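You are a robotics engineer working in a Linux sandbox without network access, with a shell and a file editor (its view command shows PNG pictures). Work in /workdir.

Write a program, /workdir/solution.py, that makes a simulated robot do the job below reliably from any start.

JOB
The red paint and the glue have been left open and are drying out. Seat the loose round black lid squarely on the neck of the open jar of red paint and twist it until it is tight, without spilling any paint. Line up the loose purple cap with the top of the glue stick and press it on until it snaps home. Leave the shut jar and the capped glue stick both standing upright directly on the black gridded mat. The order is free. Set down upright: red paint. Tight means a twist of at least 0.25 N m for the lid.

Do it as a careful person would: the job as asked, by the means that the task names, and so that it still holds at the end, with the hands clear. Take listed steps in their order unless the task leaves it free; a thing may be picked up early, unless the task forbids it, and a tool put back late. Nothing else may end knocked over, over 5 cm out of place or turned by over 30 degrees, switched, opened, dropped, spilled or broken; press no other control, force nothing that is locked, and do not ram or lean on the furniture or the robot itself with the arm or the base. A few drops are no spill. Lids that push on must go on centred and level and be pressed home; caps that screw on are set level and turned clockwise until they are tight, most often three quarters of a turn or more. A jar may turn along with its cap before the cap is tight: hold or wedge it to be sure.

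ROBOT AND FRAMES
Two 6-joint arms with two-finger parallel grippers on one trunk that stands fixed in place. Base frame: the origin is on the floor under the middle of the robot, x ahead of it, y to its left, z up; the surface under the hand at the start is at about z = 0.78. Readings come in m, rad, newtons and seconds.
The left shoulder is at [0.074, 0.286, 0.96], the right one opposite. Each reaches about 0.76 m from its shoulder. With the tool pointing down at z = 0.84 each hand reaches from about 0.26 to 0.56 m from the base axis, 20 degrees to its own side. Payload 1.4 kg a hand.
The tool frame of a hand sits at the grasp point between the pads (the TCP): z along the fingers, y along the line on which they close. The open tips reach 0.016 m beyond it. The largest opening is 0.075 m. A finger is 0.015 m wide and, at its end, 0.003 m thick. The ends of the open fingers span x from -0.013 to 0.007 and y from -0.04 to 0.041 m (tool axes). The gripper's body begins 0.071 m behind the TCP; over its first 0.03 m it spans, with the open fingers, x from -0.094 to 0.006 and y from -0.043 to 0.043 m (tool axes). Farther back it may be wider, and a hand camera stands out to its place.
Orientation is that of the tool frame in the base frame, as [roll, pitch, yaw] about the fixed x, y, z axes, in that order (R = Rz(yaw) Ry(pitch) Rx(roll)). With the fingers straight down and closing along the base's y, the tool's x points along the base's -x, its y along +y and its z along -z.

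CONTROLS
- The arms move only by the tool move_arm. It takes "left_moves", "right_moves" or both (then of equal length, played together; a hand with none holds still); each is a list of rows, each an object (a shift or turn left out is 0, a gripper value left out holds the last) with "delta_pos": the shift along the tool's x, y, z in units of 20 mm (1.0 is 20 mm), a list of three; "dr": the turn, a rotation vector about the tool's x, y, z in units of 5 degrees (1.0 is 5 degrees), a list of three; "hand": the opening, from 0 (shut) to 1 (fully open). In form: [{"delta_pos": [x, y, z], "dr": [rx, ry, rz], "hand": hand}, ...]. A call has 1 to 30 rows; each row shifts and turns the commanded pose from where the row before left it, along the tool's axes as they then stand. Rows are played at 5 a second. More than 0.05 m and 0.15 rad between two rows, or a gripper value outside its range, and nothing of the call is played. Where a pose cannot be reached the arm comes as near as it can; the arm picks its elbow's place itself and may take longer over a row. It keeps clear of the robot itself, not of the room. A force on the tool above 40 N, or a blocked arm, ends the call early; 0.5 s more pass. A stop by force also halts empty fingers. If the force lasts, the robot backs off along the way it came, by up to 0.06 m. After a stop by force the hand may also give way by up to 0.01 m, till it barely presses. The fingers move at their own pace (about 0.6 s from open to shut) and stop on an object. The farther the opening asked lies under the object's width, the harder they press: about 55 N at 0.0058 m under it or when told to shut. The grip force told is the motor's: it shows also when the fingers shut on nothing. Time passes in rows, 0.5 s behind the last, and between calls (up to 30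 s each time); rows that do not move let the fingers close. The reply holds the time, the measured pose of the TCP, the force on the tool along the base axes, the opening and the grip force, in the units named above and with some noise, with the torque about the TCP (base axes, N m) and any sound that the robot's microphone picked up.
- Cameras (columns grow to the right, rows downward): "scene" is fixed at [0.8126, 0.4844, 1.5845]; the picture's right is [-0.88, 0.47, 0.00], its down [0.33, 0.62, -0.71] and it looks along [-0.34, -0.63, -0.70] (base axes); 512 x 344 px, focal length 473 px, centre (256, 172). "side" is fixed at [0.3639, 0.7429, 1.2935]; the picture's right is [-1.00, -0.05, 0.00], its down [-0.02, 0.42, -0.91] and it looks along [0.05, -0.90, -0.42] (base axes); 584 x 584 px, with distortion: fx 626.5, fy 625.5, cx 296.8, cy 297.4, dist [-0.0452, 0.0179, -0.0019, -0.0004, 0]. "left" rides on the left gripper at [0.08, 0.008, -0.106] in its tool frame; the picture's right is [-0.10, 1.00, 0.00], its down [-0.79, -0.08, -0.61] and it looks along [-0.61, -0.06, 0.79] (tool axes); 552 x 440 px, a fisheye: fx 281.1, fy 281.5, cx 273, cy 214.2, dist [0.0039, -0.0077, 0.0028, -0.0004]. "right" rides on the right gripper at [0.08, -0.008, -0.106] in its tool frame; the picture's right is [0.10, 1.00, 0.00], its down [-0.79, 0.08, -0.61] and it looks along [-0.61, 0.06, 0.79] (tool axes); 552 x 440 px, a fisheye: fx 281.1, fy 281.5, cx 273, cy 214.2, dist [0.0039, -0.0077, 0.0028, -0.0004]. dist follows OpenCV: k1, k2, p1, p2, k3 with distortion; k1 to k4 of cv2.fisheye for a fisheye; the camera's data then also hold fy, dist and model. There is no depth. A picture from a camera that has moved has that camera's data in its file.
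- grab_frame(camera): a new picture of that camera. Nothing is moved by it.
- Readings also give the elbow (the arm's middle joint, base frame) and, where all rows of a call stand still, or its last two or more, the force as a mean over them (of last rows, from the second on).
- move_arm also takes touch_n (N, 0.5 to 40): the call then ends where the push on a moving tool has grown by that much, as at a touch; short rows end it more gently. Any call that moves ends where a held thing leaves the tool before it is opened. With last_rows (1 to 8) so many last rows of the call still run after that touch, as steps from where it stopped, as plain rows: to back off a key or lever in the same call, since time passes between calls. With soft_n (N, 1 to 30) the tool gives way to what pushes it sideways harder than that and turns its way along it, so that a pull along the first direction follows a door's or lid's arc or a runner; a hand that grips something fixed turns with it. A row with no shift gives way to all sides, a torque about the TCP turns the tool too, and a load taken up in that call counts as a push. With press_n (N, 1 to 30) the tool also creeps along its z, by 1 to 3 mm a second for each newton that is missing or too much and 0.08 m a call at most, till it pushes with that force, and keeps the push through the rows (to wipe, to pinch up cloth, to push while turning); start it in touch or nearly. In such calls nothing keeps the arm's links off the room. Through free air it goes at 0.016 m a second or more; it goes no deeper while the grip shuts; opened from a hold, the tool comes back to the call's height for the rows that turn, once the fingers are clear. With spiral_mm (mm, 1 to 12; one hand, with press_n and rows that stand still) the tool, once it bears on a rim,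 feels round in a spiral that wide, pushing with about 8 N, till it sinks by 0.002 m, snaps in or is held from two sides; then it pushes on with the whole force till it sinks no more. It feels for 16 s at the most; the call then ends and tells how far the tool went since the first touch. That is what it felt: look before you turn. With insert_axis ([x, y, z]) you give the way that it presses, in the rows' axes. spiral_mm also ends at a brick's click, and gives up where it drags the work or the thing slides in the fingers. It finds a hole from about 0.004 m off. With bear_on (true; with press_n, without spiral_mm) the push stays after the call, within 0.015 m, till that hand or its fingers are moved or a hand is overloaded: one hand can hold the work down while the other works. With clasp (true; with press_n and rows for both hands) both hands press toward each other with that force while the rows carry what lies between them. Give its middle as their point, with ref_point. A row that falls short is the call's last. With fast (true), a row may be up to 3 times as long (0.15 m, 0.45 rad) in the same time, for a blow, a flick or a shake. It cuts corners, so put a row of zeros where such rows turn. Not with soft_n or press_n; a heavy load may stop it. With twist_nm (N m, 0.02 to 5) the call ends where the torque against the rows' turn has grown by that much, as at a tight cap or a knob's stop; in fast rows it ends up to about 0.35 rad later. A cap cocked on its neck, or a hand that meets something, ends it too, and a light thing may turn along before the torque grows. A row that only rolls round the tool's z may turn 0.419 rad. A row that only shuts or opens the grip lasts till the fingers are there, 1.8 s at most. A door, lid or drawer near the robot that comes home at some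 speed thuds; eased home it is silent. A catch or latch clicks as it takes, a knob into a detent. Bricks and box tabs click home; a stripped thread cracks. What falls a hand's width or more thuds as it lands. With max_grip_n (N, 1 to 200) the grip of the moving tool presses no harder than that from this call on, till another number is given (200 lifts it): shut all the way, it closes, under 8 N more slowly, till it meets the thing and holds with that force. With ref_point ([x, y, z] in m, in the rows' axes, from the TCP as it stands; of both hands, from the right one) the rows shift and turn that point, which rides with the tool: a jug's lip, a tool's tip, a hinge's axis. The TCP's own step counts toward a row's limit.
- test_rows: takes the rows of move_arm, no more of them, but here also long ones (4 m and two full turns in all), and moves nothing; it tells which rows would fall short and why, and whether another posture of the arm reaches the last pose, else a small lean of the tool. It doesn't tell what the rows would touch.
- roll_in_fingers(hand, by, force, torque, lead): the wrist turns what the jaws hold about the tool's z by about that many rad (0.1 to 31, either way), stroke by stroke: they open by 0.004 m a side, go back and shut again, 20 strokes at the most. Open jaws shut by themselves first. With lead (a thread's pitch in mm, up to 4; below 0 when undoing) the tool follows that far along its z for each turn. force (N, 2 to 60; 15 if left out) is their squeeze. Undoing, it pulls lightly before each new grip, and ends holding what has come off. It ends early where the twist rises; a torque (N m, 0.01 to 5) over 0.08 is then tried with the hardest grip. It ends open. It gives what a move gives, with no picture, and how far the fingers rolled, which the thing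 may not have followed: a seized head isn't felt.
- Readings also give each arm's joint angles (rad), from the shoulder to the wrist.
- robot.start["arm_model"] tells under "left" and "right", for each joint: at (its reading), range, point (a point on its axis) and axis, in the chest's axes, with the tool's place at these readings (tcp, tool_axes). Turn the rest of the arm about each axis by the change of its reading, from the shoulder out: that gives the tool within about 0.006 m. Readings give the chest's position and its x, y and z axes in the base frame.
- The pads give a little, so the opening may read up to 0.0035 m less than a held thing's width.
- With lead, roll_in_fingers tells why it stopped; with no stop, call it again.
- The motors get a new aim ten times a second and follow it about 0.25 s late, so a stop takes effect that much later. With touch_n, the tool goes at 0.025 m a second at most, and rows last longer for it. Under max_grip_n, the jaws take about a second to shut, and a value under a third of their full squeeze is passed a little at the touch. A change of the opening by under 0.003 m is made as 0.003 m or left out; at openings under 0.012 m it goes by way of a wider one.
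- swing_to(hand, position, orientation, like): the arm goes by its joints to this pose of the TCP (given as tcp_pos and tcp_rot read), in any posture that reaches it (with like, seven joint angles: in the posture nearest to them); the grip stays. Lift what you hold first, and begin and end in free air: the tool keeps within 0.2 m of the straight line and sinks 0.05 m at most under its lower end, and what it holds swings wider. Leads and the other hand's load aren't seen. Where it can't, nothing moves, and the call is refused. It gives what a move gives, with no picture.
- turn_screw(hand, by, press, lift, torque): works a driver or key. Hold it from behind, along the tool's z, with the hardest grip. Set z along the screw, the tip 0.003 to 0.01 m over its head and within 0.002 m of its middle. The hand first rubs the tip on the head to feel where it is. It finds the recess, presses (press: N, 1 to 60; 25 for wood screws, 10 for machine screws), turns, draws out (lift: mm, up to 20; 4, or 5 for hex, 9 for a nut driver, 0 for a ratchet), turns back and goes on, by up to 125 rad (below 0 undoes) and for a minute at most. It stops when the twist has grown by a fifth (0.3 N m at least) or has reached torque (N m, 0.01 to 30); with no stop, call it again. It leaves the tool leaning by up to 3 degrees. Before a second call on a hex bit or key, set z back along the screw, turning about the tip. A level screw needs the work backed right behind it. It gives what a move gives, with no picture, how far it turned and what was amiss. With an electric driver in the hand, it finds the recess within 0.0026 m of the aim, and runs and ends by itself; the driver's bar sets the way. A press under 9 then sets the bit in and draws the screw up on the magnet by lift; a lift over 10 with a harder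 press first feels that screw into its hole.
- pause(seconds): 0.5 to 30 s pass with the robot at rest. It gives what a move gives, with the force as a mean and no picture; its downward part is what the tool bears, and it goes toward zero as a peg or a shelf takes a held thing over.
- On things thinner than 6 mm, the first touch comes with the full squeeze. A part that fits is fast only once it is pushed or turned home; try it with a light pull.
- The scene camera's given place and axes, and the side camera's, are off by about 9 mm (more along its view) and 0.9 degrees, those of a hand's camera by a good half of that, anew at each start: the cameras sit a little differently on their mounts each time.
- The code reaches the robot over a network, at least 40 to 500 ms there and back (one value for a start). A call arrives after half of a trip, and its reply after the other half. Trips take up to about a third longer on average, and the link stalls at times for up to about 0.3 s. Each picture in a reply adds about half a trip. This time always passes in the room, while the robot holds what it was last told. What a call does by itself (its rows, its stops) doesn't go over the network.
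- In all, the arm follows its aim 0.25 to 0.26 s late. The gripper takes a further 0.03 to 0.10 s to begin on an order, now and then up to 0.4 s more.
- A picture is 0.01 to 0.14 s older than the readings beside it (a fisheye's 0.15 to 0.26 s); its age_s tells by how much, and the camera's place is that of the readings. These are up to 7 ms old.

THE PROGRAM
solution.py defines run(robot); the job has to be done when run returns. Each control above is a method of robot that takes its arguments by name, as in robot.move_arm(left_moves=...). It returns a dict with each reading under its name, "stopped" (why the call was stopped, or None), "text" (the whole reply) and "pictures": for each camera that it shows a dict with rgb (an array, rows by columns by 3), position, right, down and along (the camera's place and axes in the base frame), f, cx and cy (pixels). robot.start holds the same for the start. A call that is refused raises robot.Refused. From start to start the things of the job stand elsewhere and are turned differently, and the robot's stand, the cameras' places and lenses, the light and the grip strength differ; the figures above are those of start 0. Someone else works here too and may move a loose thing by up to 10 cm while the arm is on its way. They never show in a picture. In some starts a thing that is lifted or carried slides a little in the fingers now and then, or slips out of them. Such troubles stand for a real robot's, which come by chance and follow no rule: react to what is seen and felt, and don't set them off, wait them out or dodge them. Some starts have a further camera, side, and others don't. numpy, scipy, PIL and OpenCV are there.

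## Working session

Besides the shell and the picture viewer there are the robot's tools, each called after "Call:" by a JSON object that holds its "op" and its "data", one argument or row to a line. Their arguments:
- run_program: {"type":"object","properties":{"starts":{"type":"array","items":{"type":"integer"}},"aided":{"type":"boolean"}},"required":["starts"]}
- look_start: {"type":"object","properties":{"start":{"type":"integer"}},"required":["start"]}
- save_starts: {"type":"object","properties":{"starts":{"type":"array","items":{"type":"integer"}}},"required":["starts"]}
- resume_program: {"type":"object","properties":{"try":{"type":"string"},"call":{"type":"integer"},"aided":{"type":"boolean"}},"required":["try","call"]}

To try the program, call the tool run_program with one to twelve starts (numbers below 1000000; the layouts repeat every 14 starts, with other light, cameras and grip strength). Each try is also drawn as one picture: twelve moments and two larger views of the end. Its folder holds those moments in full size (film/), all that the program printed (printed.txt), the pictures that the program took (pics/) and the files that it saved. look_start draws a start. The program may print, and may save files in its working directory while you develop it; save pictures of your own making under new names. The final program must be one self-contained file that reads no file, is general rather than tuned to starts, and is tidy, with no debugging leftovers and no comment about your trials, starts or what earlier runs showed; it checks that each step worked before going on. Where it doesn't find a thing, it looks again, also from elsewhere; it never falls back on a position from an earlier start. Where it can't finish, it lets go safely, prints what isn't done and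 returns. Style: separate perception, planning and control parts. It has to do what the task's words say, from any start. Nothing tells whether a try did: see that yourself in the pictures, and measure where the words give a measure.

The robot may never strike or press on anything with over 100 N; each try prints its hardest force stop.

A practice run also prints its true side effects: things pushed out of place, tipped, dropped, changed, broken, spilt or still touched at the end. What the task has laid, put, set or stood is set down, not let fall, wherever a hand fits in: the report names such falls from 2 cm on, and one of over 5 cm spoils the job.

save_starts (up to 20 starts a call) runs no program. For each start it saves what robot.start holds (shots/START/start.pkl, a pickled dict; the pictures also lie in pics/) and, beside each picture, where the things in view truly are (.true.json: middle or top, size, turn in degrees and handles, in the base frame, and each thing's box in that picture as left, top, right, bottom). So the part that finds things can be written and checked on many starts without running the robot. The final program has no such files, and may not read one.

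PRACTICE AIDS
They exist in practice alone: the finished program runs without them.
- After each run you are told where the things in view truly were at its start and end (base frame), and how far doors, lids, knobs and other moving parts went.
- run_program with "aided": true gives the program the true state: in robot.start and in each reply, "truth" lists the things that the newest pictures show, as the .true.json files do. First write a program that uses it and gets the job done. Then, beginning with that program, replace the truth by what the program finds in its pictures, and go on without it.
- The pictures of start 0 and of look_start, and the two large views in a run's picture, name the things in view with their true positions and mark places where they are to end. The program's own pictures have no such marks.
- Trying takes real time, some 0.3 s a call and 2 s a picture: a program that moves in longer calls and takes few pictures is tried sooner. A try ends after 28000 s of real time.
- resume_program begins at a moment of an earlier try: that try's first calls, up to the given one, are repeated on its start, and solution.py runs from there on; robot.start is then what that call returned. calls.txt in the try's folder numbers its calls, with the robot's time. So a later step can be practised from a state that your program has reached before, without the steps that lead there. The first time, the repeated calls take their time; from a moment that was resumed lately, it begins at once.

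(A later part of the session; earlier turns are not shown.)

```bash
cd /workdir && wc -l src/*.py && cat mk.sh && cat src/p1.py
```

```text
   117 src/dev_rec.py
   609 src/p1.py
   207 src/p1b.py
   139 src/p2.py
   276 src/p3.py
   180 src/p4.py
   493 src/p5.py
    33 src/x1.py
    44 src/x2.py
    51 src/x3.py
    22 src/x4.py
    41 src/x5.py
    15 src/x6.py
    53 src/x7.py
    34 src/x8.py
    55 src/x9.py
    30 src/x_common.py
  2399 total
#!/bin/sh
cd /workdir/src; cat p1.py p1b.py p2.py p3.py p4.py p5.py $@ > ../solution.py; cd ..; python3 -c "import solution"
# ---------------------------------------------------------------- geometry
import collections
import contextlib
import functools

import cv2
import numpy as np
from scipy.spatial import cKDTree
from scipy.spatial.distance import cdist
from scipy.spatial.transform import Rotation

UP = np.array([0.0, 0.0, 1.0])
TABLE_Z = 0.78
MAT_Z = TABLE_Z + 0.006
MAT_HALF = np.array([0.178, 0.254])
GRID_PITCH = 0.0254
GRID_CELLS = (12, 18)
TIP = np.array([0.0065, 0.0014, 0.013])   # fingertip's corner nearest the camera; y from the pad outward


def rot(v):
    return cv2.Rodrigues(np.asarray(v, float))[0]


def rotvec(R):
    return Rotation.from_matrix(R).as_rotvec()


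def pose(R, p):
    T = np.eye(4)
    T[:3, :3], T[:3, 3] = R, p
    return T


def inv(T):
    return pose(T[:3, :3].T, -T[:3, :3].T @ T[:3, 3])


def apply(T, points):
    return np.asarray(points) @ T[:3, :3].T + T[:3, 3]


def nudged(T, x):
    """T shifted by x[:3] and turned about its own origin by x[3:], both along the outer axes."""
    return pose(rot(x[3:]) @ T[:3, :3], T[:3, 3] + x[:3])


def difference(A, B):
    """The nudge that takes pose B to pose A."""
    return np.r_[A[:3, 3] - B[:3, 3], rotvec(A[:3, :3] @ B[:3, :3].T)]


def cross(a, b):
    return np.array([a[1] * b[2] - a[2] * b[1], a[2] * b[0] - a[0] * b[2], a[0] * b[1] - a[1] * b[0]])


def unit(v):
    return v / (np.linalg.norm(v, axis=-1, keepdims=True) + 1e-12)


def orthonormal(R):
    U, _, V = np.linalg.svd(R)
    return U @ V


def sigmoid(x):
    return 0.5 + 0.5 * np.tanh(0.5 * x)


def sample(image, uv, smooth=False):
    """Image values at sub-pixel places uv[..., 2]."""
    flat = uv.reshape(-1, 2).astype(np.float32)
    count = len(flat)
    flat = np.concatenate([flat, np.zeros((-count % 256 + 256, 2), np.float32)]).reshape(-1, 256, 2)
    out = cv2.remap(image, flat, None, cv2.INTER_CUBIC if smooth else cv2.INTER_LINEAR,
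                    borderMode=cv2.BORDER_REPLICATE)
    return out.reshape((-1,) + image.shape[2:])[:count].reshape(uv.shape[:-1] + image.shape[2:])


def jacobian(function, size, step=1e-5):
    base = function(np.zeros(size))
    return base, np.stack([(function(d) - base) / step for d in np.eye(size) * step], -1)


# ---------------------------------------------------------------- perception

RED, PURPLE, WHITE, BLACK, OTHER = range(5)


def blank(mask, uv, margin):
    """Zero the convex hull of these pixels in the mask."""
    hull = cv2.convexHull(np.round(np.clip(uv, -2000, 2000)).astype(np.int32))
    cv2.fillConvexPoly(mask, hull, 0)
    cv2.polylines(mask, [hull], True, 0, 2 * margin)


class Picture:
    """One picture with its lens and its pose T (camera to base)."""

    def __init__(self, data):
        self.rgb = data["rgb"].astype(np.float32)
        self.gray = cv2.cvtColor(self.rgb, cv2.COLOR_RGB2GRAY)
        self.focal = np.array([data["f"], data.get("fy", data["f"])])
        self.centre = np.array([data["cx"], data["cy"]])
        self.fisheye = data.get("model") == "fisheye"
        self.dist = np.array(data.get("dist", np.zeros(5)), float)
        self.T = pose(orthonormal(np.array([data["right"], data["down"], data["along"]]).T), data["position"])
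        self.clear = np.zeros(self.gray.shape, np.float32)
        self.clear[3:-3, 3:-3] = 1
        if self.fisheye:
            v, u = np.indices(self.gray.shape)
            self.clear[np.hypot(u - self.centre[0], v - self.centre[1]) > 0.53 * self.gray.shape[1]] = 0
        self.locked, self.doubt = False, None     # whether the grid fixed T, and T's covariance
        self._colours = None

    def pixels(self, local):
        x, y, z = local[..., 0], local[..., 1], local[..., 2]
        k = self.dist
        if self.fisheye:
            r = np.hypot(x, y) + 1e-12
            t = np.arctan2(r, z)
            s = t * t
            gain = t * (1 + s * (k[0] + s * (k[1] + s * (k[2] + s * k[3])))) / r
            return np.stack([x * gain, y * gain], -1) * self.focal + self.centre
        z = np.maximum(z, 1e-3)
        x, y = np.clip(x / z, -1.2, 1.2), np.clip(y / z, -1.2, 1.2)
        s = x * x + y * y
        gain = 1 + s * (k[0] + s * (k[1] + s * k[4]))
        return np.stack([x * gain + 2 * k[2] * x * y + k[3] * (s + 2 * x * x),
                         y * gain + k[2] * (s + 2 * y * y) + 2 * k[3] * x * y], -1) * self.focal + self.centre

    def project(self, points, T=None):
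        T = self.T if T is None else T
        return self.pixels((np.asarray(points) - T[:3, 3]) @ T[:3, :3])

    def rays(self, uv):
        """Unit rays in the camera's axes."""
        m = (np.asarray(uv, float) - self.centre) / self.focal
        k = self.dist
        if self.fisheye:
            d = np.linalg.norm(m, axis=-1, keepdims=True) + 1e-12
            t = d
            for _ in range(4):
                s = t * t
                t = d / (1 + s * (k[0] + s * (k[1] + s * (k[2] + s * k[3]))))
            return np.concatenate([m * np.sin(t) / d, np.cos(t)], -1)
        ray = np.concatenate([m, np.ones(m.shape[:-1] + (1,))], -1)
        for _ in range(5):
            ray[..., :2] += m - (self.pixels(ray) - self.centre) / self.focal
        return unit(ray)

    def on_plane(self, uv, z):
        """Where pixels meet the level plane at z; far away for those that miss it."""
        d = self.rays(uv) @ self.T[:3, :3].T
        return self.T[:3, 3] + d * ((z - self.T[2, 3]) / np.minimum(d[..., 2], -1e-3))[..., None]

    def clear_of(self, things):
        """The mask of the pixels to be trusted, less those that these things [(shape, pose)] cover."""
        clear = self.clear.copy()
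        for shape, T in things:
            blank(clear, self.project(apply(T, shape.edges(np.array([1.0, 0, 1]), 0.01)[0])), 2)
        return clear

    @property
    def colours(self):
        """Per pixel, how much it looks red, purple, white and black, judged against the wood around."""
        if self._colours is None:
            uv = np.stack(np.meshgrid(np.arange(0, self.gray.shape[1], 3), np.arange(0, self.gray.shape[0], 3)), -1)
            p = self.on_plane(uv, TABLE_Z)
            rgb = self.rgb[::3, ::3]
            wood = ((np.abs(p[..., 0] - 0.45) < 0.2) & (np.abs(p[..., 1]) < 0.45) & (self.clear[::3, ::3] > 0)
                    & (rgb[..., 0] > 1.2 * rgb[..., 2]) & (rgb[..., 0] < 1.6 * rgb[..., 1]) & (rgb[..., 0] > 90))
            tone = np.median(rgb[wood], 0) if wood.sum() > 50 else np.array([200.0, 158.0, 120.0])
            balance = (np.array([0.78, 0.62, 0.47]) / tone).astype(np.float32)
            r, g, b = cv2.split(cv2.GaussianBlur(self.rgb, (0, 0), 0.6) * balance + np.float32(0.04))
            red = sigmoid((np.log(r / g) - 0.68) / 0.07) * sigmoid((np.log(r / b) - 0.6) / 0.1)
            purple = sigmoid((np.log(b / g) - 0.25) / 0.06) * sigmoid((np.log(r / g) + 0.05) / 0.05)
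            plain = (1 - red) * (1 - purple)
            white = plain * sigmoid((np.log(b / r) + 0.3) / 0.04) * sigmoid((g - 0.42) / 0.04)
            black = plain * sigmoid((0.42 - r) / 0.035)
            self._colours = cv2.merge([red, purple, white, black]).astype(np.float32)
        return self._colours


def hide_gripper(picture, mount, gap, margin):
    """Mask out the hand in its own camera's picture; mount is the camera's pose in the tool frame."""
    def hide(corners):
        c = np.array(corners, float)
        edges = c[:, None, None] + (c[None, :, None] - c[:, None, None]) * np.linspace(0, 1, 5)[:, None]
        blank(picture.clear, picture.project(edges.reshape(-1, 3), mount), margin)
    for side in (-1, 1):
        y = lambda out: side * (gap / 2 + out)
        hide([(0.0065, y(0), 0.013), (0.0065, y(0.002), 0.013), (-0.001, y(0), 0.013),
              (0.006, y(0.0085), -0.016), (-0.02, y(0), -0.016)])
        hide([(0.006, y(0.0085), -0.016), (-0.02, y(0), -0.016), (0.006, y(0), -0.016),
              (0.006, y(0.018), -0.04), (0.006, y(0), -0.045), (-0.045, y(0), -0.045)])
        hide([(0.006, y(0.018), -0.04), (0.006, y(0), -0.045), (-0.045, y(0), -0.045),
              (0.008, y(0.024), -0.075), (-0.094, y(0), -0.071), (-0.094, y(0.024), -0.075)])
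    hide([(x, y, z) for x in (-0.094, 0.006) for y in (-0.05, 0.05) for z in (-0.068, -0.1)])
    picture.clear[int(picture.project([0.0, 0.0, -0.08], mount)[1]):] = 0


def find_fingertip(gray, guess):
    """The pixel of a dark fingertip against a bright ground, or None."""
    x0, y0 = int(guess[0]) - 45, int(guess[1]) - 45
    zoom = cv2.resize(gray[y0:y0 + 100, x0:x0 + 90], None, fx=4, fy=4, interpolation=cv2.INTER_CUBIC)
    ground, finger = np.percentile(zoom[:160], 60), np.percentile(zoom[300:], 15)
    count, labels, stats, _ = cv2.connectedComponentsWithStats((zoom < (ground + finger) / 2).astype(np.uint8))
    if count < 2 or ground < finger + 50:
        return None
    blob = labels == 1 + np.argmax(stats[1:, cv2.CC_STAT_AREA])
    rows, cols = np.nonzero(blob)
    top = rows.min()
    if not 8 < top < 310 or any(blob[top + 4 * d].sum() > 4 * w for d, w in ((2, 9), (10, 20), (20, 32))):
        return None
    return (np.array([cols[rows <= top + 5].mean(), top - 0.5]) + 0.5) / 4 - 0.5 + (x0, y0)


def mount_from_fingertips(pictures, mount, gap):
    """The camera's pose in the tool frame that puts both fingertips where they show, or None.

    Over pictures from several places only the fingers stay dark, as they ride with the camera."""
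    picture, brightest = pictures[0], np.max([p.gray for p in pictures], 0)
    tips = np.array([[TIP[0], side * (gap / 2 + TIP[1]), TIP[2]] for side in (-1, 1)])
    seen = [find_fingertip(brightest, uv) for uv in picture.project(tips, mount)]
    if any(uv is None for uv in seen):
        return None
    weight = np.diag(1 / np.array([0.005] * 3 + [0.006] * 3) ** 2)
    x = np.zeros(6)
    for _ in range(4):
        e, J = jacobian(lambda d: (picture.project(tips, nudged(mount, x + d)) - seen).ravel() / 0.25, 6)
        x -= np.linalg.solve(J.T @ J + weight, J.T @ e + weight @ x)
    return nudged(mount, x) if x @ weight @ x < 36 else None


class Shape:
    """A round thing: its outline as (radius, height) in mm from foot to top, and the colour up to each next corner."""

    def __init__(self, name, outline):
        self.name, self.outline = name, outline
        self.r, self.z = np.array([o[:2] for o in outline], float).T / 1000
        self.colour = np.array([o[2] for o in outline[:-1]])
        self.height, self.radius = self.z.max(), self.r.max()
        self.topple = np.arctan2(self.radius, self.height / 2)      # the lean from which it no longer rights itself

    def distance(self, T, points):
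        """How far these points are from the cylinder that holds the thing at pose T."""
        local = apply(inv(T), points)
        beside = np.linalg.norm(local[..., :2], axis=-1) - self.radius
        return np.hypot(np.maximum(beside, 0), np.maximum(np.abs(local[..., 2] - self.height / 2) - self.height / 2, 0))

    def cast(self, eye, rays):
        """Colour of, and distance to, the first surface on each ray (the thing's own frame); OTHER for a miss."""
        d = rays[:, None]
        r0, z0, dr, dz = self.r[:-1], self.z[:-1], np.diff(self.r), np.diff(self.z)
        flat = np.abs(dz) < 1e-7
        slope = dr / np.where(flat, 1, dz)
        radius0, growth = r0 + slope * (eye[2] - z0), slope * d[..., 2]
        a = d[..., 0] ** 2 + d[..., 1] ** 2 - growth ** 2 + 1e-14
        b = eye[0] * d[..., 0] + eye[1] * d[..., 1] - radius0 * growth
        disc = b * b - a * (eye[0] ** 2 + eye[1] ** 2 - radius0 ** 2)
        root = np.sqrt(np.maximum(disc, 0))
        level = (z0 - eye[2]) / (d[..., 2] + 1e-14)
        best = np.full(level.shape, np.inf)
        for sign in (-1, 1):
            t = np.where(flat, level, (-b + sign * root) / a)
            p = eye + d * t[..., None]
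            part = np.where(flat, (np.hypot(p[..., 0], p[..., 1]) - r0) / (dr + 1e-14), (p[..., 2] - z0) / (dz + 1e-14))
            best = np.minimum(best, np.where((flat | (disc > 0)) & (t > 0) & (part >= 0) & (part <= 1), t, np.inf))
        depth = best.min(1)
        return np.where(np.isfinite(depth), self.colour[best.argmin(1)], OTHER), depth

    def edges(self, eye, spacing):
        """Points and directions along the rims and the side contours seen from eye."""
        points, along = [], []
        for r, z in zip(self.r, self.z):
            if r > 0:
                a = np.linspace(0, 2 * np.pi, max(16, int(2 * np.pi * r / spacing)), endpoint=False)
                points.append(np.c_[r * np.cos(a), r * np.sin(a), np.full(len(a), z)])
                along.append(np.c_[-np.sin(a), np.cos(a), np.zeros(len(a))])
        for r, z, dr, dz in zip(self.r, self.z, np.diff(self.r), np.diff(self.z)):
            cosine = (r + dr / dz * (eye[2] - z)) / np.hypot(eye[0], eye[1]) if dz > 0 else 2
            if abs(cosine) < 1:
                count = max(1, int(dz / spacing))
                f = (np.arange(count) + 0.5)[:, None] / count
                for a in np.arctan2(eye[1], eye[0]) + np.arccos(cosine) * np.array([-1, 1]):
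                    step = np.array([dr * np.cos(a), dr * np.sin(a), dz])
                    points.append(np.array([r * np.cos(a), r * np.sin(a), z]) + f * step)
                    along.append(np.tile(unit(step), (count, 1)))
        return np.concatenate(points), np.concatenate(along)


def cast_scene(picture, things, uv):
    """Colour, distance and index of the nearest of things [(shape, pose)] at each pixel."""
    rays = picture.rays(uv) @ picture.T[:3, :3].T
    hits = [shape.cast(apply(inv(T), picture.T[:3, 3]), rays @ T[:3, :3]) for shape, T in things]
    colours, depths = np.array([h[0] for h in hits]), np.array([h[1] for h in hits])
    first = depths.argmin(0)
    return colours[first, np.arange(len(uv))], depths.min(0), first


def match_edges(picture, shape, T, reach, others=()):
    """Find the thing's colour edges within reach pixels of where pose T puts them.

    Returns the edge points (own frame), the pixels found, the edges' normals, and how many were looked for."""
    eye = apply(inv(T), picture.T[:3, 3])
    points, along = shape.edges(eye, 2.5 * np.linalg.norm(eye) / picture.focal[0])
    uv = picture.project(apply(T, points))
    tangent = unit(picture.project(apply(T, points + 1e-4 * along)) - uv)
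    normal = np.c_[-tangent[:, 1], tangent[:, 0]]
    scene = [(shape, T)] + list(others)
    near, far = ([cast_scene(picture, scene, uv + s * d * normal) for s in (-1, 1)] for d in (0.1, 1.8))
    distance = np.linalg.norm(points - eye, axis=1)
< truncated lines 335-366 >
...ge(-9, 10):
            points += [(i + f, j, 0) for i in range(-6, 6)]
            across += [(0, 1, 0)] * 12
    return np.array(points) * GRID_PITCH, np.array(across, float)


GRID_POINTS, GRID_ACROSS = grid_lines()


def ridges(picture):
    """How much each pixel looks like a thin bright line on a dark ground."""
    fine = cv2.GaussianBlur(picture.gray, (0, 0), 0.8)
    dark = cv2.erode(fine, np.ones((7, 7))) < 120
    return (fine - cv2.GaussianBlur(picture.gray, (0, 0), 2.5)) * dark * picture.clear


def match_grid(picture, ridge, T, mat, share):
    """Find the grid lines within a share of their pitch of where camera pose T and mat pose mat put them."""
    points, across = apply(mat, GRID_POINTS), GRID_ACROSS @ mat[:3, :3].T
    uv = picture.project(points, T)
    tangent = unit(picture.project(points + 1e-3 * np.cross(UP, across), T) - uv)
    normal = np.c_[-tangent[:, 1], tangent[:, 0]]
    pitch = np.abs(((picture.project(points + 1e-3 * across, T) - uv) * normal).sum(1)) * GRID_PITCH * 1e3
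    keep = (pitch > 5) & (sample(picture.clear, uv) > 0.99)
    points, uv, normal, reach = points[keep], uv[keep], normal[keep], np.maximum(pitch[keep] * share, 1.5)
    steps = np.linspace(-1, 1, 17)
    values = sample(ridge, uv[:, None] + normal[:, None] * (steps * reach[:, None])[..., None], True)
    peak = values.argmax(1)
    good = (peak > 0) & (peak < 16) & (values.max(1) > 3)
    a, b, c = (values[good, peak[good] + k] for k in (-1, 0, 1))
    offset = (steps[peak[good]] + (a - c) / np.minimum(a - 2 * b + c, -1e-6) / 16) * reach[good]
    return points[good], uv[good] + normal[good] * offset[:, None], normal[good], len(uv)


def grid_contrast(picture, ridge, T, mat):
    """For the weaker way of the grid, how much brighter its solid lines show than the dashed ones midway between them."""
    across = GRID_ACROSS * GRID_PITCH / 2
    uv = picture.project(apply(mat, GRID_POINTS + across * np.array([0, -1, 1])[:, None, None]), T)
    seen = (sample(picture.clear, uv) > 0.99).all(0) & (np.linalg.norm(uv[1] - uv[2], axis=1) > 6)
    solid, before, after = np.clip(sample(ridge, uv), 0, None)
    return min((solid[way].sum() + 10) / ((before + after)[way].sum() / 2 + 30) for way in (GRID_ACROSS[:, :2].T > 0) & seen)


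def square_to_grid(picture, mat):
    """The camera's orientation that makes the straight edges on and near the mat run along its sides."""
    smooth = cv2.GaussianBlur(picture.gray, (0, 0), 0.7)
    gx, gy = cv2.Scharr(smooth, -1, 1, 0) / 32, cv2.Scharr(smooth, -1, 0, 1) / 32
    xx, xy, yy = (cv2.GaussianBlur(m, (0, 0), 1.5) for m in (gx * gx, gx * gy, gy * gy))
    straight = np.hypot(xx - yy, 2 * xy) > 0.8 * (xx + yy)
    v, u = np.nonzero(straight & (gx * gx + gy * gy > 6) & (cv2.erode(picture.clear, np.ones((5, 5))) > 0))
    uv = np.c_[u, v].astype(float)
    near = (np.abs(apply(inv(mat), picture.on_plane(uv, MAT_Z))[:, :2]) < MAT_HALF + 0.04).all(1)
    angle = 0.5 * np.arctan2(2 * xy, xx - yy)[v, u][near]
    uv = uv[near]
    rays = picture.rays(uv) @ picture.T[:3, :3].T
    planes = unit(np.cross(rays, picture.rays(uv + 0.5 * np.c_[-np.sin(angle), np.cos(angle)]) @ picture.T[:3, :3].T))

    def angles(turn):
        axes = rot(turn).T @ mat[:3, :2]
        return planes @ axes / np.sqrt(1.001 - (rays @ axes) ** 2)

    turn = np.zeros(3)
    for scale in (0.15, 0.1, 0.1, 0.07, 0.05, 0.05, 0.04, 0.04, 0.03, 0.03):
        e, J = jacobian(lambda d: angles(turn + d), 3)
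        pick = np.arange(len(e)), np.abs(e).argmin(1)
        e, J = e[pick], J[pick]
        w = 1 / (1 + (e / scale) ** 2) ** 2
        turn -= np.linalg.solve((J.T * w) @ J + 0.3 * np.eye(3), (J.T * w) @ e + 0.3 * turn)
    return rot(turn) @ picture.T[:3, :3]


def slide_onto_grid(picture, ridge, T, mat, span):
    """The shift of camera pose T, up to span in height and half a cell sideways, that fits the solid lines best."""
    places = [np.arange(-half - 0.05, half + 0.05, 0.001) for half in MAT_HALF]
    plane = np.stack(np.meshgrid(*places, [0.0], indexing="ij"), -1)[:, :, 0]
    eye = apply(inv(mat), T[:3, 3])
    lines = np.clip(sample(ridge, picture.project(apply(mat, plane), T)), 0, 15)
    lines *= np.linalg.norm(plane - eye, axis=-1) < 3 * eye[2]
    rises, shifts = np.arange(-span, span, 0.001), np.arange(-GRID_PITCH / 2, GRID_PITCH / 2, 0.0005)
    scale = (eye[2] / (eye[2] + rises))[:, None, None]
    scores = []
    for axis, run in enumerate([(1, 7), (7, 1)]):
        profile = cv2.erode(lines, np.ones(run)).sum(1 - axis)
        teeth = (np.arange(GRID_CELLS[axis] + 1) - GRID_CELLS[axis] / 2) * GRID_PITCH
        scores.append(np.interp(eye[axis] + (teeth - eye[axis] - shifts[:, None]) * scale, places[axis], profile).sum(-1))
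    best = (scores[0].max(1) + scores[1].max(1)).argmax()
    shift = [shifts[scores[0][best].argmax()], shifts[scores[1][best].argmax()], rises[best]]
    return pose(T[:3, :3], T[:3, 3] + mat[:3, :3] @ shift)


def count_cells(picture, T, mat):
    """Camera pose T, moved by whole grid cells so that the mat's rim lies where the picture turns from mat to wood."""
    cells = np.arange(-2, 3) * GRID_PITCH
    for axis in (0, 1):
        rim = np.zeros((2, 2, 60, 3))
        rim[..., 1 - axis] = np.linspace(-0.9, 0.9, 60) * MAT_HALF[1 - axis]
        rim[..., axis] = np.outer(MAT_HALF[axis] + np.array([0.007, -0.007]), [-1, 1])[..., None]
        uv = picture.project(apply(mat, rim) - cells[:, None, None, None, None] * mat[:3, axis], T)
        wood, clear = sample(woodness(picture), uv), sample(picture.clear, uv)
        score = ((wood[:, 0] - wood[:, 1]) * clear[:, 0] * clear[:, 1]).sum((1, 2))
        T = pose(T[:3, :3], T[:3, 3] + cells[(score - 40 * np.abs(cells)).argmax()] * mat[:3, axis])
    return T


def woodness(picture):
    """Per pixel, 1 for the bright, warm table and 0 for the dark, neutral mat."""
    return (np.clip((picture.rgb[..., 0] - picture.rgb[..., 2]) / 40, 0, 1) + np.clip((picture.gray - 70) / 80, 0, 1)) / 2


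def find_mat(pictures):
    """The mat's rough pose from where its rim shows best, or None."""
    cell = 0.005
    xs, ys = np.arange(0.2, 1.15, cell), np.arange(-0.65, 0.65, cell)
    plane = np.stack(np.meshgrid(xs, ys, [MAT_Z], indexing="ij"), -1)[:, :, 0]
    wood = 0
    for picture in pictures:
        uv = picture.project(plane)
        wood = wood + (sample(woodness(picture), uv) - 0.5) * sample(picture.clear, uv) * (0.4 if picture.fisheye else 1)
    offsets = np.stack(np.meshgrid(*[np.arange(-68, 69) * cell] * 2, [0], indexing="ij"), -1)[:, :, 0]
    best = (0.25, None)
    for yaw in np.radians(np.arange(-20, 21)):
        beyond = (np.abs(offsets @ rot([0, 0, yaw]))[..., :2] - MAT_HALF).max(-1)
        template = np.clip(beyond / 0.008, -1, 1) * np.clip((0.03 - np.abs(beyond)) / 0.01, 0, 1)
        score = cv2.filter2D(wood, -1, template / np.abs(template).sum(), borderType=cv2.BORDER_CONSTANT)
        i, j = np.unravel_index(score.argmax(), score.shape)
        if score[i, j] > best[0] / 2.5:
            best = (2.5 * score[i, j], pose(rot([0, 0, yaw]), plane[i, j]))
    return best[1]


def lock_onto_grid(picture, ridge, T, mat, prior):
    """Refine camera pose T on the grid. Returns the pose, its information matrix, the lines hit and their share."""
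    x = np.zeros(6)
    for share in (0.3, 0.2, 0.15, 0.1, 0.1):
        points, found, normal, tried = match_grid(picture, ridge, nudged(T, x), mat, share)
        if len(points) < 30:
            return T, np.zeros((6, 6)), 0, 0.0
        for _ in range(3):
            e, J = jacobian(lambda d: ((picture.project(points, nudged(T, x + d)) - found) * normal).sum(1), 6)
            w = 1 / (1 + (e / (5 * share)) ** 2) ** 2
            H = (J.T * w) @ J
            x -= np.linalg.solve(H + prior, (J.T * w) @ e + prior @ x)
    hits = int((np.abs(e) < 0.5).sum())
    return nudged(T, x), H, hits, hits / tried


def pose_from_grid(picture, mat, doubt):
    """The camera's pose by the grid, with its information matrix, or None; doubt is the covariance of picture.T."""
    ridge, prior = ridges(picture), np.linalg.inv(doubt)
    spread = np.sqrt(np.trace(doubt[:3, :3]) + 0.04 * np.trace(doubt[3:, 3:]))
    best = (0.0, None)
    for afresh in (False, True):
        T = picture.T
        if afresh:
            T = pose(square_to_grid(picture, mat), T[:3, 3])
            T = slide_onto_grid(picture, ridge, T, mat, np.clip(2 * spread, 0.008, 0.03))
            T = count_cells(picture, lock_onto_grid(picture, ridge, T, mat, np.diag([1e4] * 3 + [1e3] * 3))[0], mat)
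        elif spread > 0.02:
            continue
        T, H, hits, share = lock_onto_grid(picture, ridge, T, mat, prior / 9)
        contrast, jump = grid_contrast(picture, ridge, T, mat), difference(T, picture.T)
        plausible = jump @ np.linalg.solve(4 * doubt + np.linalg.inv(H + prior / 100), jump) < 25
        if plausible and hits > (250 if spread > 0.02 else 60) and contrast > 1.4 and hits * contrast > best[0]:
            best = (hits * contrast, (T, H))
            if share > 0.6 and contrast > 2:
                break
    return best[1]


JAR = Shape("jar", [(0, 0, RED), (24.15, 0, RED), (26.15, 3.2, RED), (26.15, 30, RED), (23, 38.7, RED), (19.82, 44.1, BLACK),
                    (22.44, 44.1, BLACK), (22.44, 46.3, BLACK), (19.82, 46.3, RED), (19.82, 58.07, RED), (17.8, 58.07, RED),
                    (17.8, 30, RED), (0, 30)])
STICK = Shape("glue stick", [(0, 0, PURPLE), (11.6, 0, PURPLE), (11.6, 15, WHITE), (11.6, 55.9, PURPLE), (11.6, 61.1, PURPLE),
                             (9.71, 61.1, PURPLE), (9.71, 71.5, PURPLE), (8.59, 71.5, WHITE), (8.59, 78.7, WHITE), (0, 78.7)])
CAP = Shape("cap", [(0, 0, PURPLE), (11.36, 0, PURPLE), (11.36, 25.4, PURPLE), (0, 25.4)])
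LID = Shape("lid", [(0, 0, BLACK), (22.67, 0, BLACK), (22.67, 11.56, BLACK), (21.87, 12.36, BLACK), (0, 12.36)])
SHUT_JAR = Shape("shut jar", JAR.outline[:8] + [(19.82, 46.3, RED), (19.82, 49, BLACK), (22.67, 49, BLACK),
                                                (22.67, 60.56, BLACK), (21.87, 61.36, BLACK), (0, 61.36)])
CAPPED_STICK = Shape("capped stick", STICK.outline[:4] + [(11.36, 87.4, PURPLE), (0, 87.4)])
CLOSED = {JAR: SHUT_JAR, STICK: CAPPED_STICK}
PURPLE_MIDDLE = {CAP: 0.0127, STICK: 0.0637, CAPPED_STICK: 0.0716}     # of the part that shows best when they lie
CAP_HOME, LID_START = 0.062, 0.052      # heights of their lower rims over the stick's and the jar's foot


def level_axes(aside):
    """Axes ahead, aside and up, as rows."""
    aside = unit(aside * np.array([1, 1, 0]))
    return np.array([cross(aside, UP), aside, UP])


def fit_pose(picture, shape, T, spread, reaches, others=(), aside=(0, 1, 0)):
    """Refine a thing's pose T on its edges, within the spread for its shift ahead, aside and up, its roll and its pitch.

    Returns the pose, the number of edge points that lie on the outline and their share of those looked for."""
    axes = np.kron(np.eye(2), level_axes(aside))
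    prior = axes.T @ np.diag(1 / np.r_[spread, 0.2] ** 2) @ axes
    x = np.zeros(6)
    for reach in reaches:
        points, found, normal, tried = match_edges(picture, shape, nudged(T, x), reach, others)
        if len(points) < 8:
            return T, 0, 0.0
        for _ in range(3):
            e, J = jacobian(lambda d: ((picture.project(apply(nudged(T, x + d), points)) - found) * normal).sum(1), 6)
            w = 1 / (1 + (e / (0.35 * reach)) ** 2) ** 2
            x -= np.linalg.solve((J.T * w) @ J + prior, (J.T * w) @ e + prior @ x)
    hits = int((np.abs(e) < 0.7).sum())
    return nudged(T, x), hits, hits / tried


def likeness(colours, shape, expected):
    """How well sampled colours fit the expected ones; the jar's white label may stand in for its red."""
    like = np.take_along_axis(colours, np.broadcast_to(expected, colours.shape[:-1])[..., None], -1)[..., 0]
    return like + 0.7 * colours[..., WHITE] * (expected == RED)


def probes(shape):
    """Points on and just beside a standing thing, with x toward the viewer, and the colours expected on it."""
    heights = np.linspace(0.1, 0.9, 3 + int(shape.height / 0.012)) * shape.height
    on, expected = [], []
    for z in heights:
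        colour, depth = shape.cast(np.array([1.0, 0, z]), np.array([[-1.0, 0, 0]]))
        on += [((1 - depth[0]) * np.cos(a), (1 - depth[0]) * np.sin(a), z) for a in (-0.7, 0, 0.7)]
        expected += [colour[0]] * 3
    ring = np.array([(np.cos(a), np.sin(a), 0) for a in np.arange(8) * np.pi / 4])
    on += list(ring * 0.6 * shape.r[shape.z == shape.height].max() + UP * shape.height)
    expected += [shape.colour[-1]] * 8
    beside = ring * (shape.radius + 0.006)
    beside = np.r_[beside[[-2, -1, 0, 1, 2]], beside[2:7] + UP * shape.height, beside[[2, 6]] + UP * shape.height / 2]
    return np.array(on), np.array(expected), beside


def score_places(picture, mask, shape, places):
    """For each place on the table, how much the picture looks as if the thing stood there."""
    on, expected, beside = probes(shape)
    toward = unit((picture.T[:3, 3] - places) * [1, 1, 0])
    axes = np.stack([toward, np.cross(UP, toward), np.broadcast_to(UP, toward.shape)], 1)
    uv = picture.project(places[:, None] + np.r_[on, beside] @ axes)
    colours, clear = sample(picture.colours, uv), sample(mask, uv)
    like, seen = likeness(colours[:, :len(on)], shape, expected), clear[:, :len(on)]
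    own = (colours[:, :len(on), shape.colour[0]] * seen).sum(1) / (expected == shape.colour[0]).sum()
    spill = (colours[:, len(on):, shape.colour[0]] * clear[:, len(on):] + 0.3 * (1 - clear[:, len(on):])).mean(1)
    return ((like * seen).sum(1) / (0.5 * seen.sum(1) + 0.5 * len(on)) - spill) * np.minimum(1, own / 0.4)


def agreement(picture, shape, T, others=()):
    """How well the colours within the thing's outline fit (0 to 1), and the share of it that is in plain view."""
    box = picture.project(apply(T, [(x, y, z) for x in (-shape.radius, shape.radius)
                                    for y in (-shape.radius, shape.radius) for z in (0, shape.height)]))
    uv = np.stack(np.meshgrid(*np.linspace(box.min(0), box.max(0), 24).T), -1).reshape(-1, 2)
    whole = (cast_scene(picture, [(shape, T)], uv)[0] != OTHER).sum()
    expected, _, first = cast_scene(picture, [(shape, T)] + list(others), uv)
    mine = (expected != OTHER) & (first == 0) & (sample(picture.clear, uv) > 0.9)
    if not mine.any():
        return 0.0, 0.0
    return float(likeness(sample(picture.colours, uv[mine]), shape, expected[mine]).mean()), mine.sum() / whole


def search(picture, shape, places, others=()):
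    """The best few of these places for a standing thing, leaving out what other known things cover."""
    score = score_places(picture, picture.clear_of(others), shape, places)
    found = []
    while len(found) < 3 and score.max() > 0.3:
        found.append(places[score.argmax()])
        score[np.linalg.norm(places - found[-1], axis=1) < 0.025] = 0
    return found
```

```bash
cd /workdir && cat src/p1b.py
```

```text
Fit = collections.namedtuple("Fit", "pose support")


def confirm(picture, shape, guess, others, expected, level):
    """The fit of a resting thing if the picture shows it near the guess, else None.

    Where the thing is expected, less evidence will do than for a new find. Unless it rests level, it may lean any way."""
    rise = np.r_[UP, cross(guess[:3, 3] - picture.T[:3, 3], UP)]
    height, lean = (np.sqrt(rise @ picture.doubt @ rise + 0.0002 ** 2), 0.01) if level else (0.002, 0.1)
    T, hits, share = fit_pose(picture, shape, guess, (0.01, 0.01, height, lean, lean), (14, 9, 5, 3, 2, 1.5), others)
    colour, in_view = agreement(picture, shape, T, others)
    plain = len(set(shape.colour)) == 1
    if expected:
        shown = hits >= 15 and share > (0.15 if hits >= 60 else 0.5 if plain and colour < 0.8 else 0.3) and colour > 0.4 and in_view > 0.3
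    else:
        shown = hits >= (20 if plain else 30) and share > (0.62 if plain else 0.4) and colour > 0.5 and in_view > 0.55
    return Fit(T, hits * (1 if level else 0.75)) if shown else None


def gripped_at(picture, shape, T, aside, others):
    """The pose of a thing that still stands near T, squeezed between pads that close along aside."""
    return fit_pose(picture, shape, T, (0.0015, 0.0005, 0.0004, 0.003, 0.003), (5, 3, 2, 1.5), others, aside)[0]


def slid_to(picture, shape, T, aside, others):
    """A held thing's new pose if the picture clearly shows that it has slid or tipped between the pads, else None."""
    stayed = fit_pose(picture, shape, T, (0.0004, 0.0004, 0.0004, 0.003, 0.005), (2, 1.5), others, aside)
    fits = [fit_pose(picture, shape, T, (0.003, 0.0003, 0.003, 0.002, pitch), (14, 9, 5, 3, 2, 1.5), others, aside)
            for pitch in (0.01, 0.12)]
    moved = fits[fits[1][1] > 1.2 * fits[0][1] + 5]
    return moved[0] if moved[1] > 1.6 * stayed[1] + 12 else None


class Ground:
    """A map of where the table and the mat look bare, by the vote of all pictures."""

    CELL = 0.005
    CORNER = np.array([0.1, -0.7])
    CLUTTER_HEIGHT = 0.045

    def __init__(self, mat):
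        self.mat = mat
        xy = self.CORNER + np.stack(np.indices((190, 280)), -1) * self.CELL
        self.cells = np.dstack([xy, self.height(xy)])
        self.on_mat, self.on_table = self.inset(xy) > 0.008, self.inset(xy) < -0.012
        self.votes, self.bare_votes = np.zeros((2, 190, 280))
        self.free = np.zeros((190, 280), np.float32)

    def inset(self, points):
        """How far inside the mat's rim these points lie."""
        return (MAT_HALF - np.abs((points[..., :2] - self.mat[:2, 3]) @ self.mat[:2, :2])).min(-1)

    def height(self, points):
        return np.where(self.inset(points) > 0, MAT_Z, TABLE_Z)

    def learn(self, picture, things):
        """Bare table shows as wood, bare mat as one dark tone between its lines; the job's things don't count as clutter."""
        uv, offset = picture.project(self.cells), picture.T[:3, 3] - self.cells
        steepness = offset[..., 2] / np.linalg.norm(offset, axis=-1)
        detail = np.minimum(steepness ** 2 / offset[..., 2], 4)
        seen = sample(picture.clear_of(things), uv) > 0.99
        table, mat = seen & self.on_table, seen & self.on_mat & (detail > 1.5) & (steepness > 0.45) & picture.locked
        bare = sample(np.float32((woodness(picture) > 0.45) & (picture.colours.sum(-1) < 0.4)), uv) > 0.9
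        if mat.sum() > 100:
            rgb = sample(cv2.morphologyEx(cv2.GaussianBlur(picture.rgb, (0, 0), 0.6), cv2.MORPH_OPEN, np.ones((5, 5))), uv)[mat]
            tone = np.c_[rgb.mean(1), rgb[:, :2] - rgb[:, 2:]]
            tone -= np.median(tone, 0)
            bare[mat] = (tone[:, 0] < 40) & (np.abs(tone[:, 1:]).max(1) < 10)
        weight = detail ** 2 * (table | (mat & (mat.sum() > 100)))
        self.votes += weight
        self.bare_votes += weight * bare
        clutter = (self.on_mat | self.on_table) & (self.bare_votes <= self.votes * np.where(self.on_mat, 0.6, 0.25))
        for shape, T in things:
            clutter &= shape.distance(T, self.cells) > 0.02
        specks = cv2.boxFilter(clutter.astype(np.uint8), -1, (3, 3), normalize=False) < 4
        self.free = cv2.distanceTransform(np.uint8(specks | ~clutter), cv2.DIST_L2, 5) * self.CELL

    def forget(self, point, radius):
        """Let the next pictures outvote the earlier ones round this point."""
        near = np.linalg.norm(self.cells[..., :2] - point[:2], axis=-1) < radius
        for votes in (self.bare_votes, self.votes):
            votes[near] *= 0.01

    def room(self, points):
        """The level distance from these points to the nearest clutter."""
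        return sample(self.free, ((points[..., :2] - self.CORNER) / self.CELL)[..., ::-1])


class Thing:
    """A thing of the job and the pose it was last seen in."""

    GRIP_HEIGHTS = {JAR: 0.022, SHUT_JAR: 0.0575, STICK: 0.045, CAPPED_STICK: 0.048, LID: 0.011, CAP: 0.017}

    def __init__(self, name, shape):
        self.name, self.shape = name, shape
        self.pose, self.lost, self.held = None, True, False
        self.strayed = False        # once lost from sight, it may lean or lie until it has been taken again
        self.seen_from, self.times_moved = np.inf, 0

    def seen_at(self, T, eye):
        """Take a new pose, unless it is a distant glimpse that only bears out a closer look."""
        distance = np.linalg.norm(T[:3, 3] - eye)
        middle = UP * self.shape.height / 2
        if self.lost or distance < max(0.25, self.seen_from) or np.linalg.norm(apply(T - self.pose, middle)) > 0.025 * distance:
            self.pose, self.lost, self.seen_from = T, False, distance

    def point(self, height):
        return apply(self.pose, UP * height)

    @property
    def upright(self):
        return self.pose[2, 2] > 0.995

    @property
    def lying(self):
        return abs(self.pose[2, 2]) < 0.2

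    @property
    def perched(self):
        """Whether it sits loosely on its base."""
        return not self.held and self.pose[2, 3] > TABLE_Z + 0.04

    @property
    def grip_height(self):
        return self.GRIP_HEIGHTS[self.shape]

    @property
    def width(self):
        return 2 * np.interp(self.grip_height, self.shape.z[1:-1], self.shape.r[1:-1])


class Scene:
    """What is known of the table: the mat, the things of the job and the clutter."""

    def __init__(self, mat):
        self.mat, self.ground = mat, Ground(mat)
        self.jar, self.stick = Thing("paint jar", JAR), Thing("glue stick", STICK)
        self.lid, self.cap = Thing("lid", LID), Thing("cap", CAP)
        self.things = [self.jar, self.stick, self.lid, self.cap]
        self.perches = {self.lid: (self.jar, LID_START), self.cap: (self.stick, 0.068)}
        cells = self.ground.cells.reshape(-1, 3)
        self.places = cells[(cells[:, 0] > 0.17) & (cells[:, 0] < 0.72) & (np.abs(cells[:, 1]) < 0.5)]

    def known(self, but=()):
        return [(t.shape, t.pose) for t in self.things if t.pose is not None and t not in but]

    def stack(self, thing):
        """The thing, and the base that it sits on if it does."""
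        return [thing, self.perches[thing][0]] if thing in self.perches and thing.perched else [thing]

    def standing(self, point):
        return pose(np.eye(3), [point[0], point[1], float(self.ground.height(point))])

    def locate(self, picture, thing):
        """Renew the pose of a loose thing from this picture. Returns whether the picture shows it."""
        others, fits = [(t.shape, t.pose) for t in self.things if t is not thing and not t.lost], []
        if not thing.lost:
            guess = self.standing(thing.point(0)) if thing.upright and not thing.perched else thing.pose
            fits.append(confirm(picture, thing.shape, guess, others, True, thing.upright or thing.lying))
            if not any(fits):
                colour, in_view = agreement(picture, thing.shape, thing.pose, others)
                if in_view < 0.6:
                    return False
                if colour < 0.35:
                    self.lose(thing)
        if not any(fits) or thing.strayed:
            fits += [confirm(picture, thing.shape, guess, others, False, level) for guess, level in self.guesses(picture, thing, others)]
        if any(fits):
            thing.seen_at(max(filter(None, fits), key=lambda fit: fit.support).pose, picture.T[:3, 3])
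        return any(fits)

    def guesses(self, picture, thing, others):
        """Poses in which this picture may show a thing that is not where it was, each with whether it rests level."""
        shape = thing.shape
        standing = [self.standing(place) for place in search(picture, shape, self.places, others)]
        found = [(T, True) for T in standing] + [(T, False) for T in standing[:1] if thing.strayed]
        base, height = self.perches.get(thing, (None, 0))
        if base is not None and not base.lost:
            perch = base.pose @ pose(np.eye(3), UP * height)
            found += [(perch, True)] if agreement(picture, shape, perch, others)[0] > 0.6 else []
        if thing.strayed and shape in PURPLE_MIDDLE:
            lying = [pose(rot(UP * a) @ rot([0, np.pi / 2, 0]), place + UP * shape.radius) @ pose(np.eye(3), -UP * PURPLE_MIDDLE[shape])
                     for place in search(picture, CAP, self.places, others) for a in np.radians(np.arange(0, 360, 22.5))]
            found += [(T, True) for T in sorted(lying, key=lambda T: -agreement(picture, shape, T, others)[0])[:5]]
        return found

    def lose(self, thing):
        thing.lost = thing.strayed = True
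        self.ground.forget(thing.point(0), 0.13)

    def update(self, picture):
        """Learn from a picture. Returns the loose things that it shows."""
        shown = [t for t in self.things if not t.held and self.locate(picture, t)]
        self.ground.learn(picture, self.known())
        return shown

    def join(self, base, top):
        """From now on the two are one thing."""
        self.things.remove(top)
        base.shape = CLOSED[base.shape]

    def top_shows(self, picture, base, top):
        """Whether the picture shows the top sitting on the base."""
        seat = base.pose @ pose(np.eye(3), UP * (CLOSED.get(base.shape, base.shape).height - top.shape.height))
        return agreement(picture, top.shape, seat, self.known([base, top]))[0] > 0.4
```

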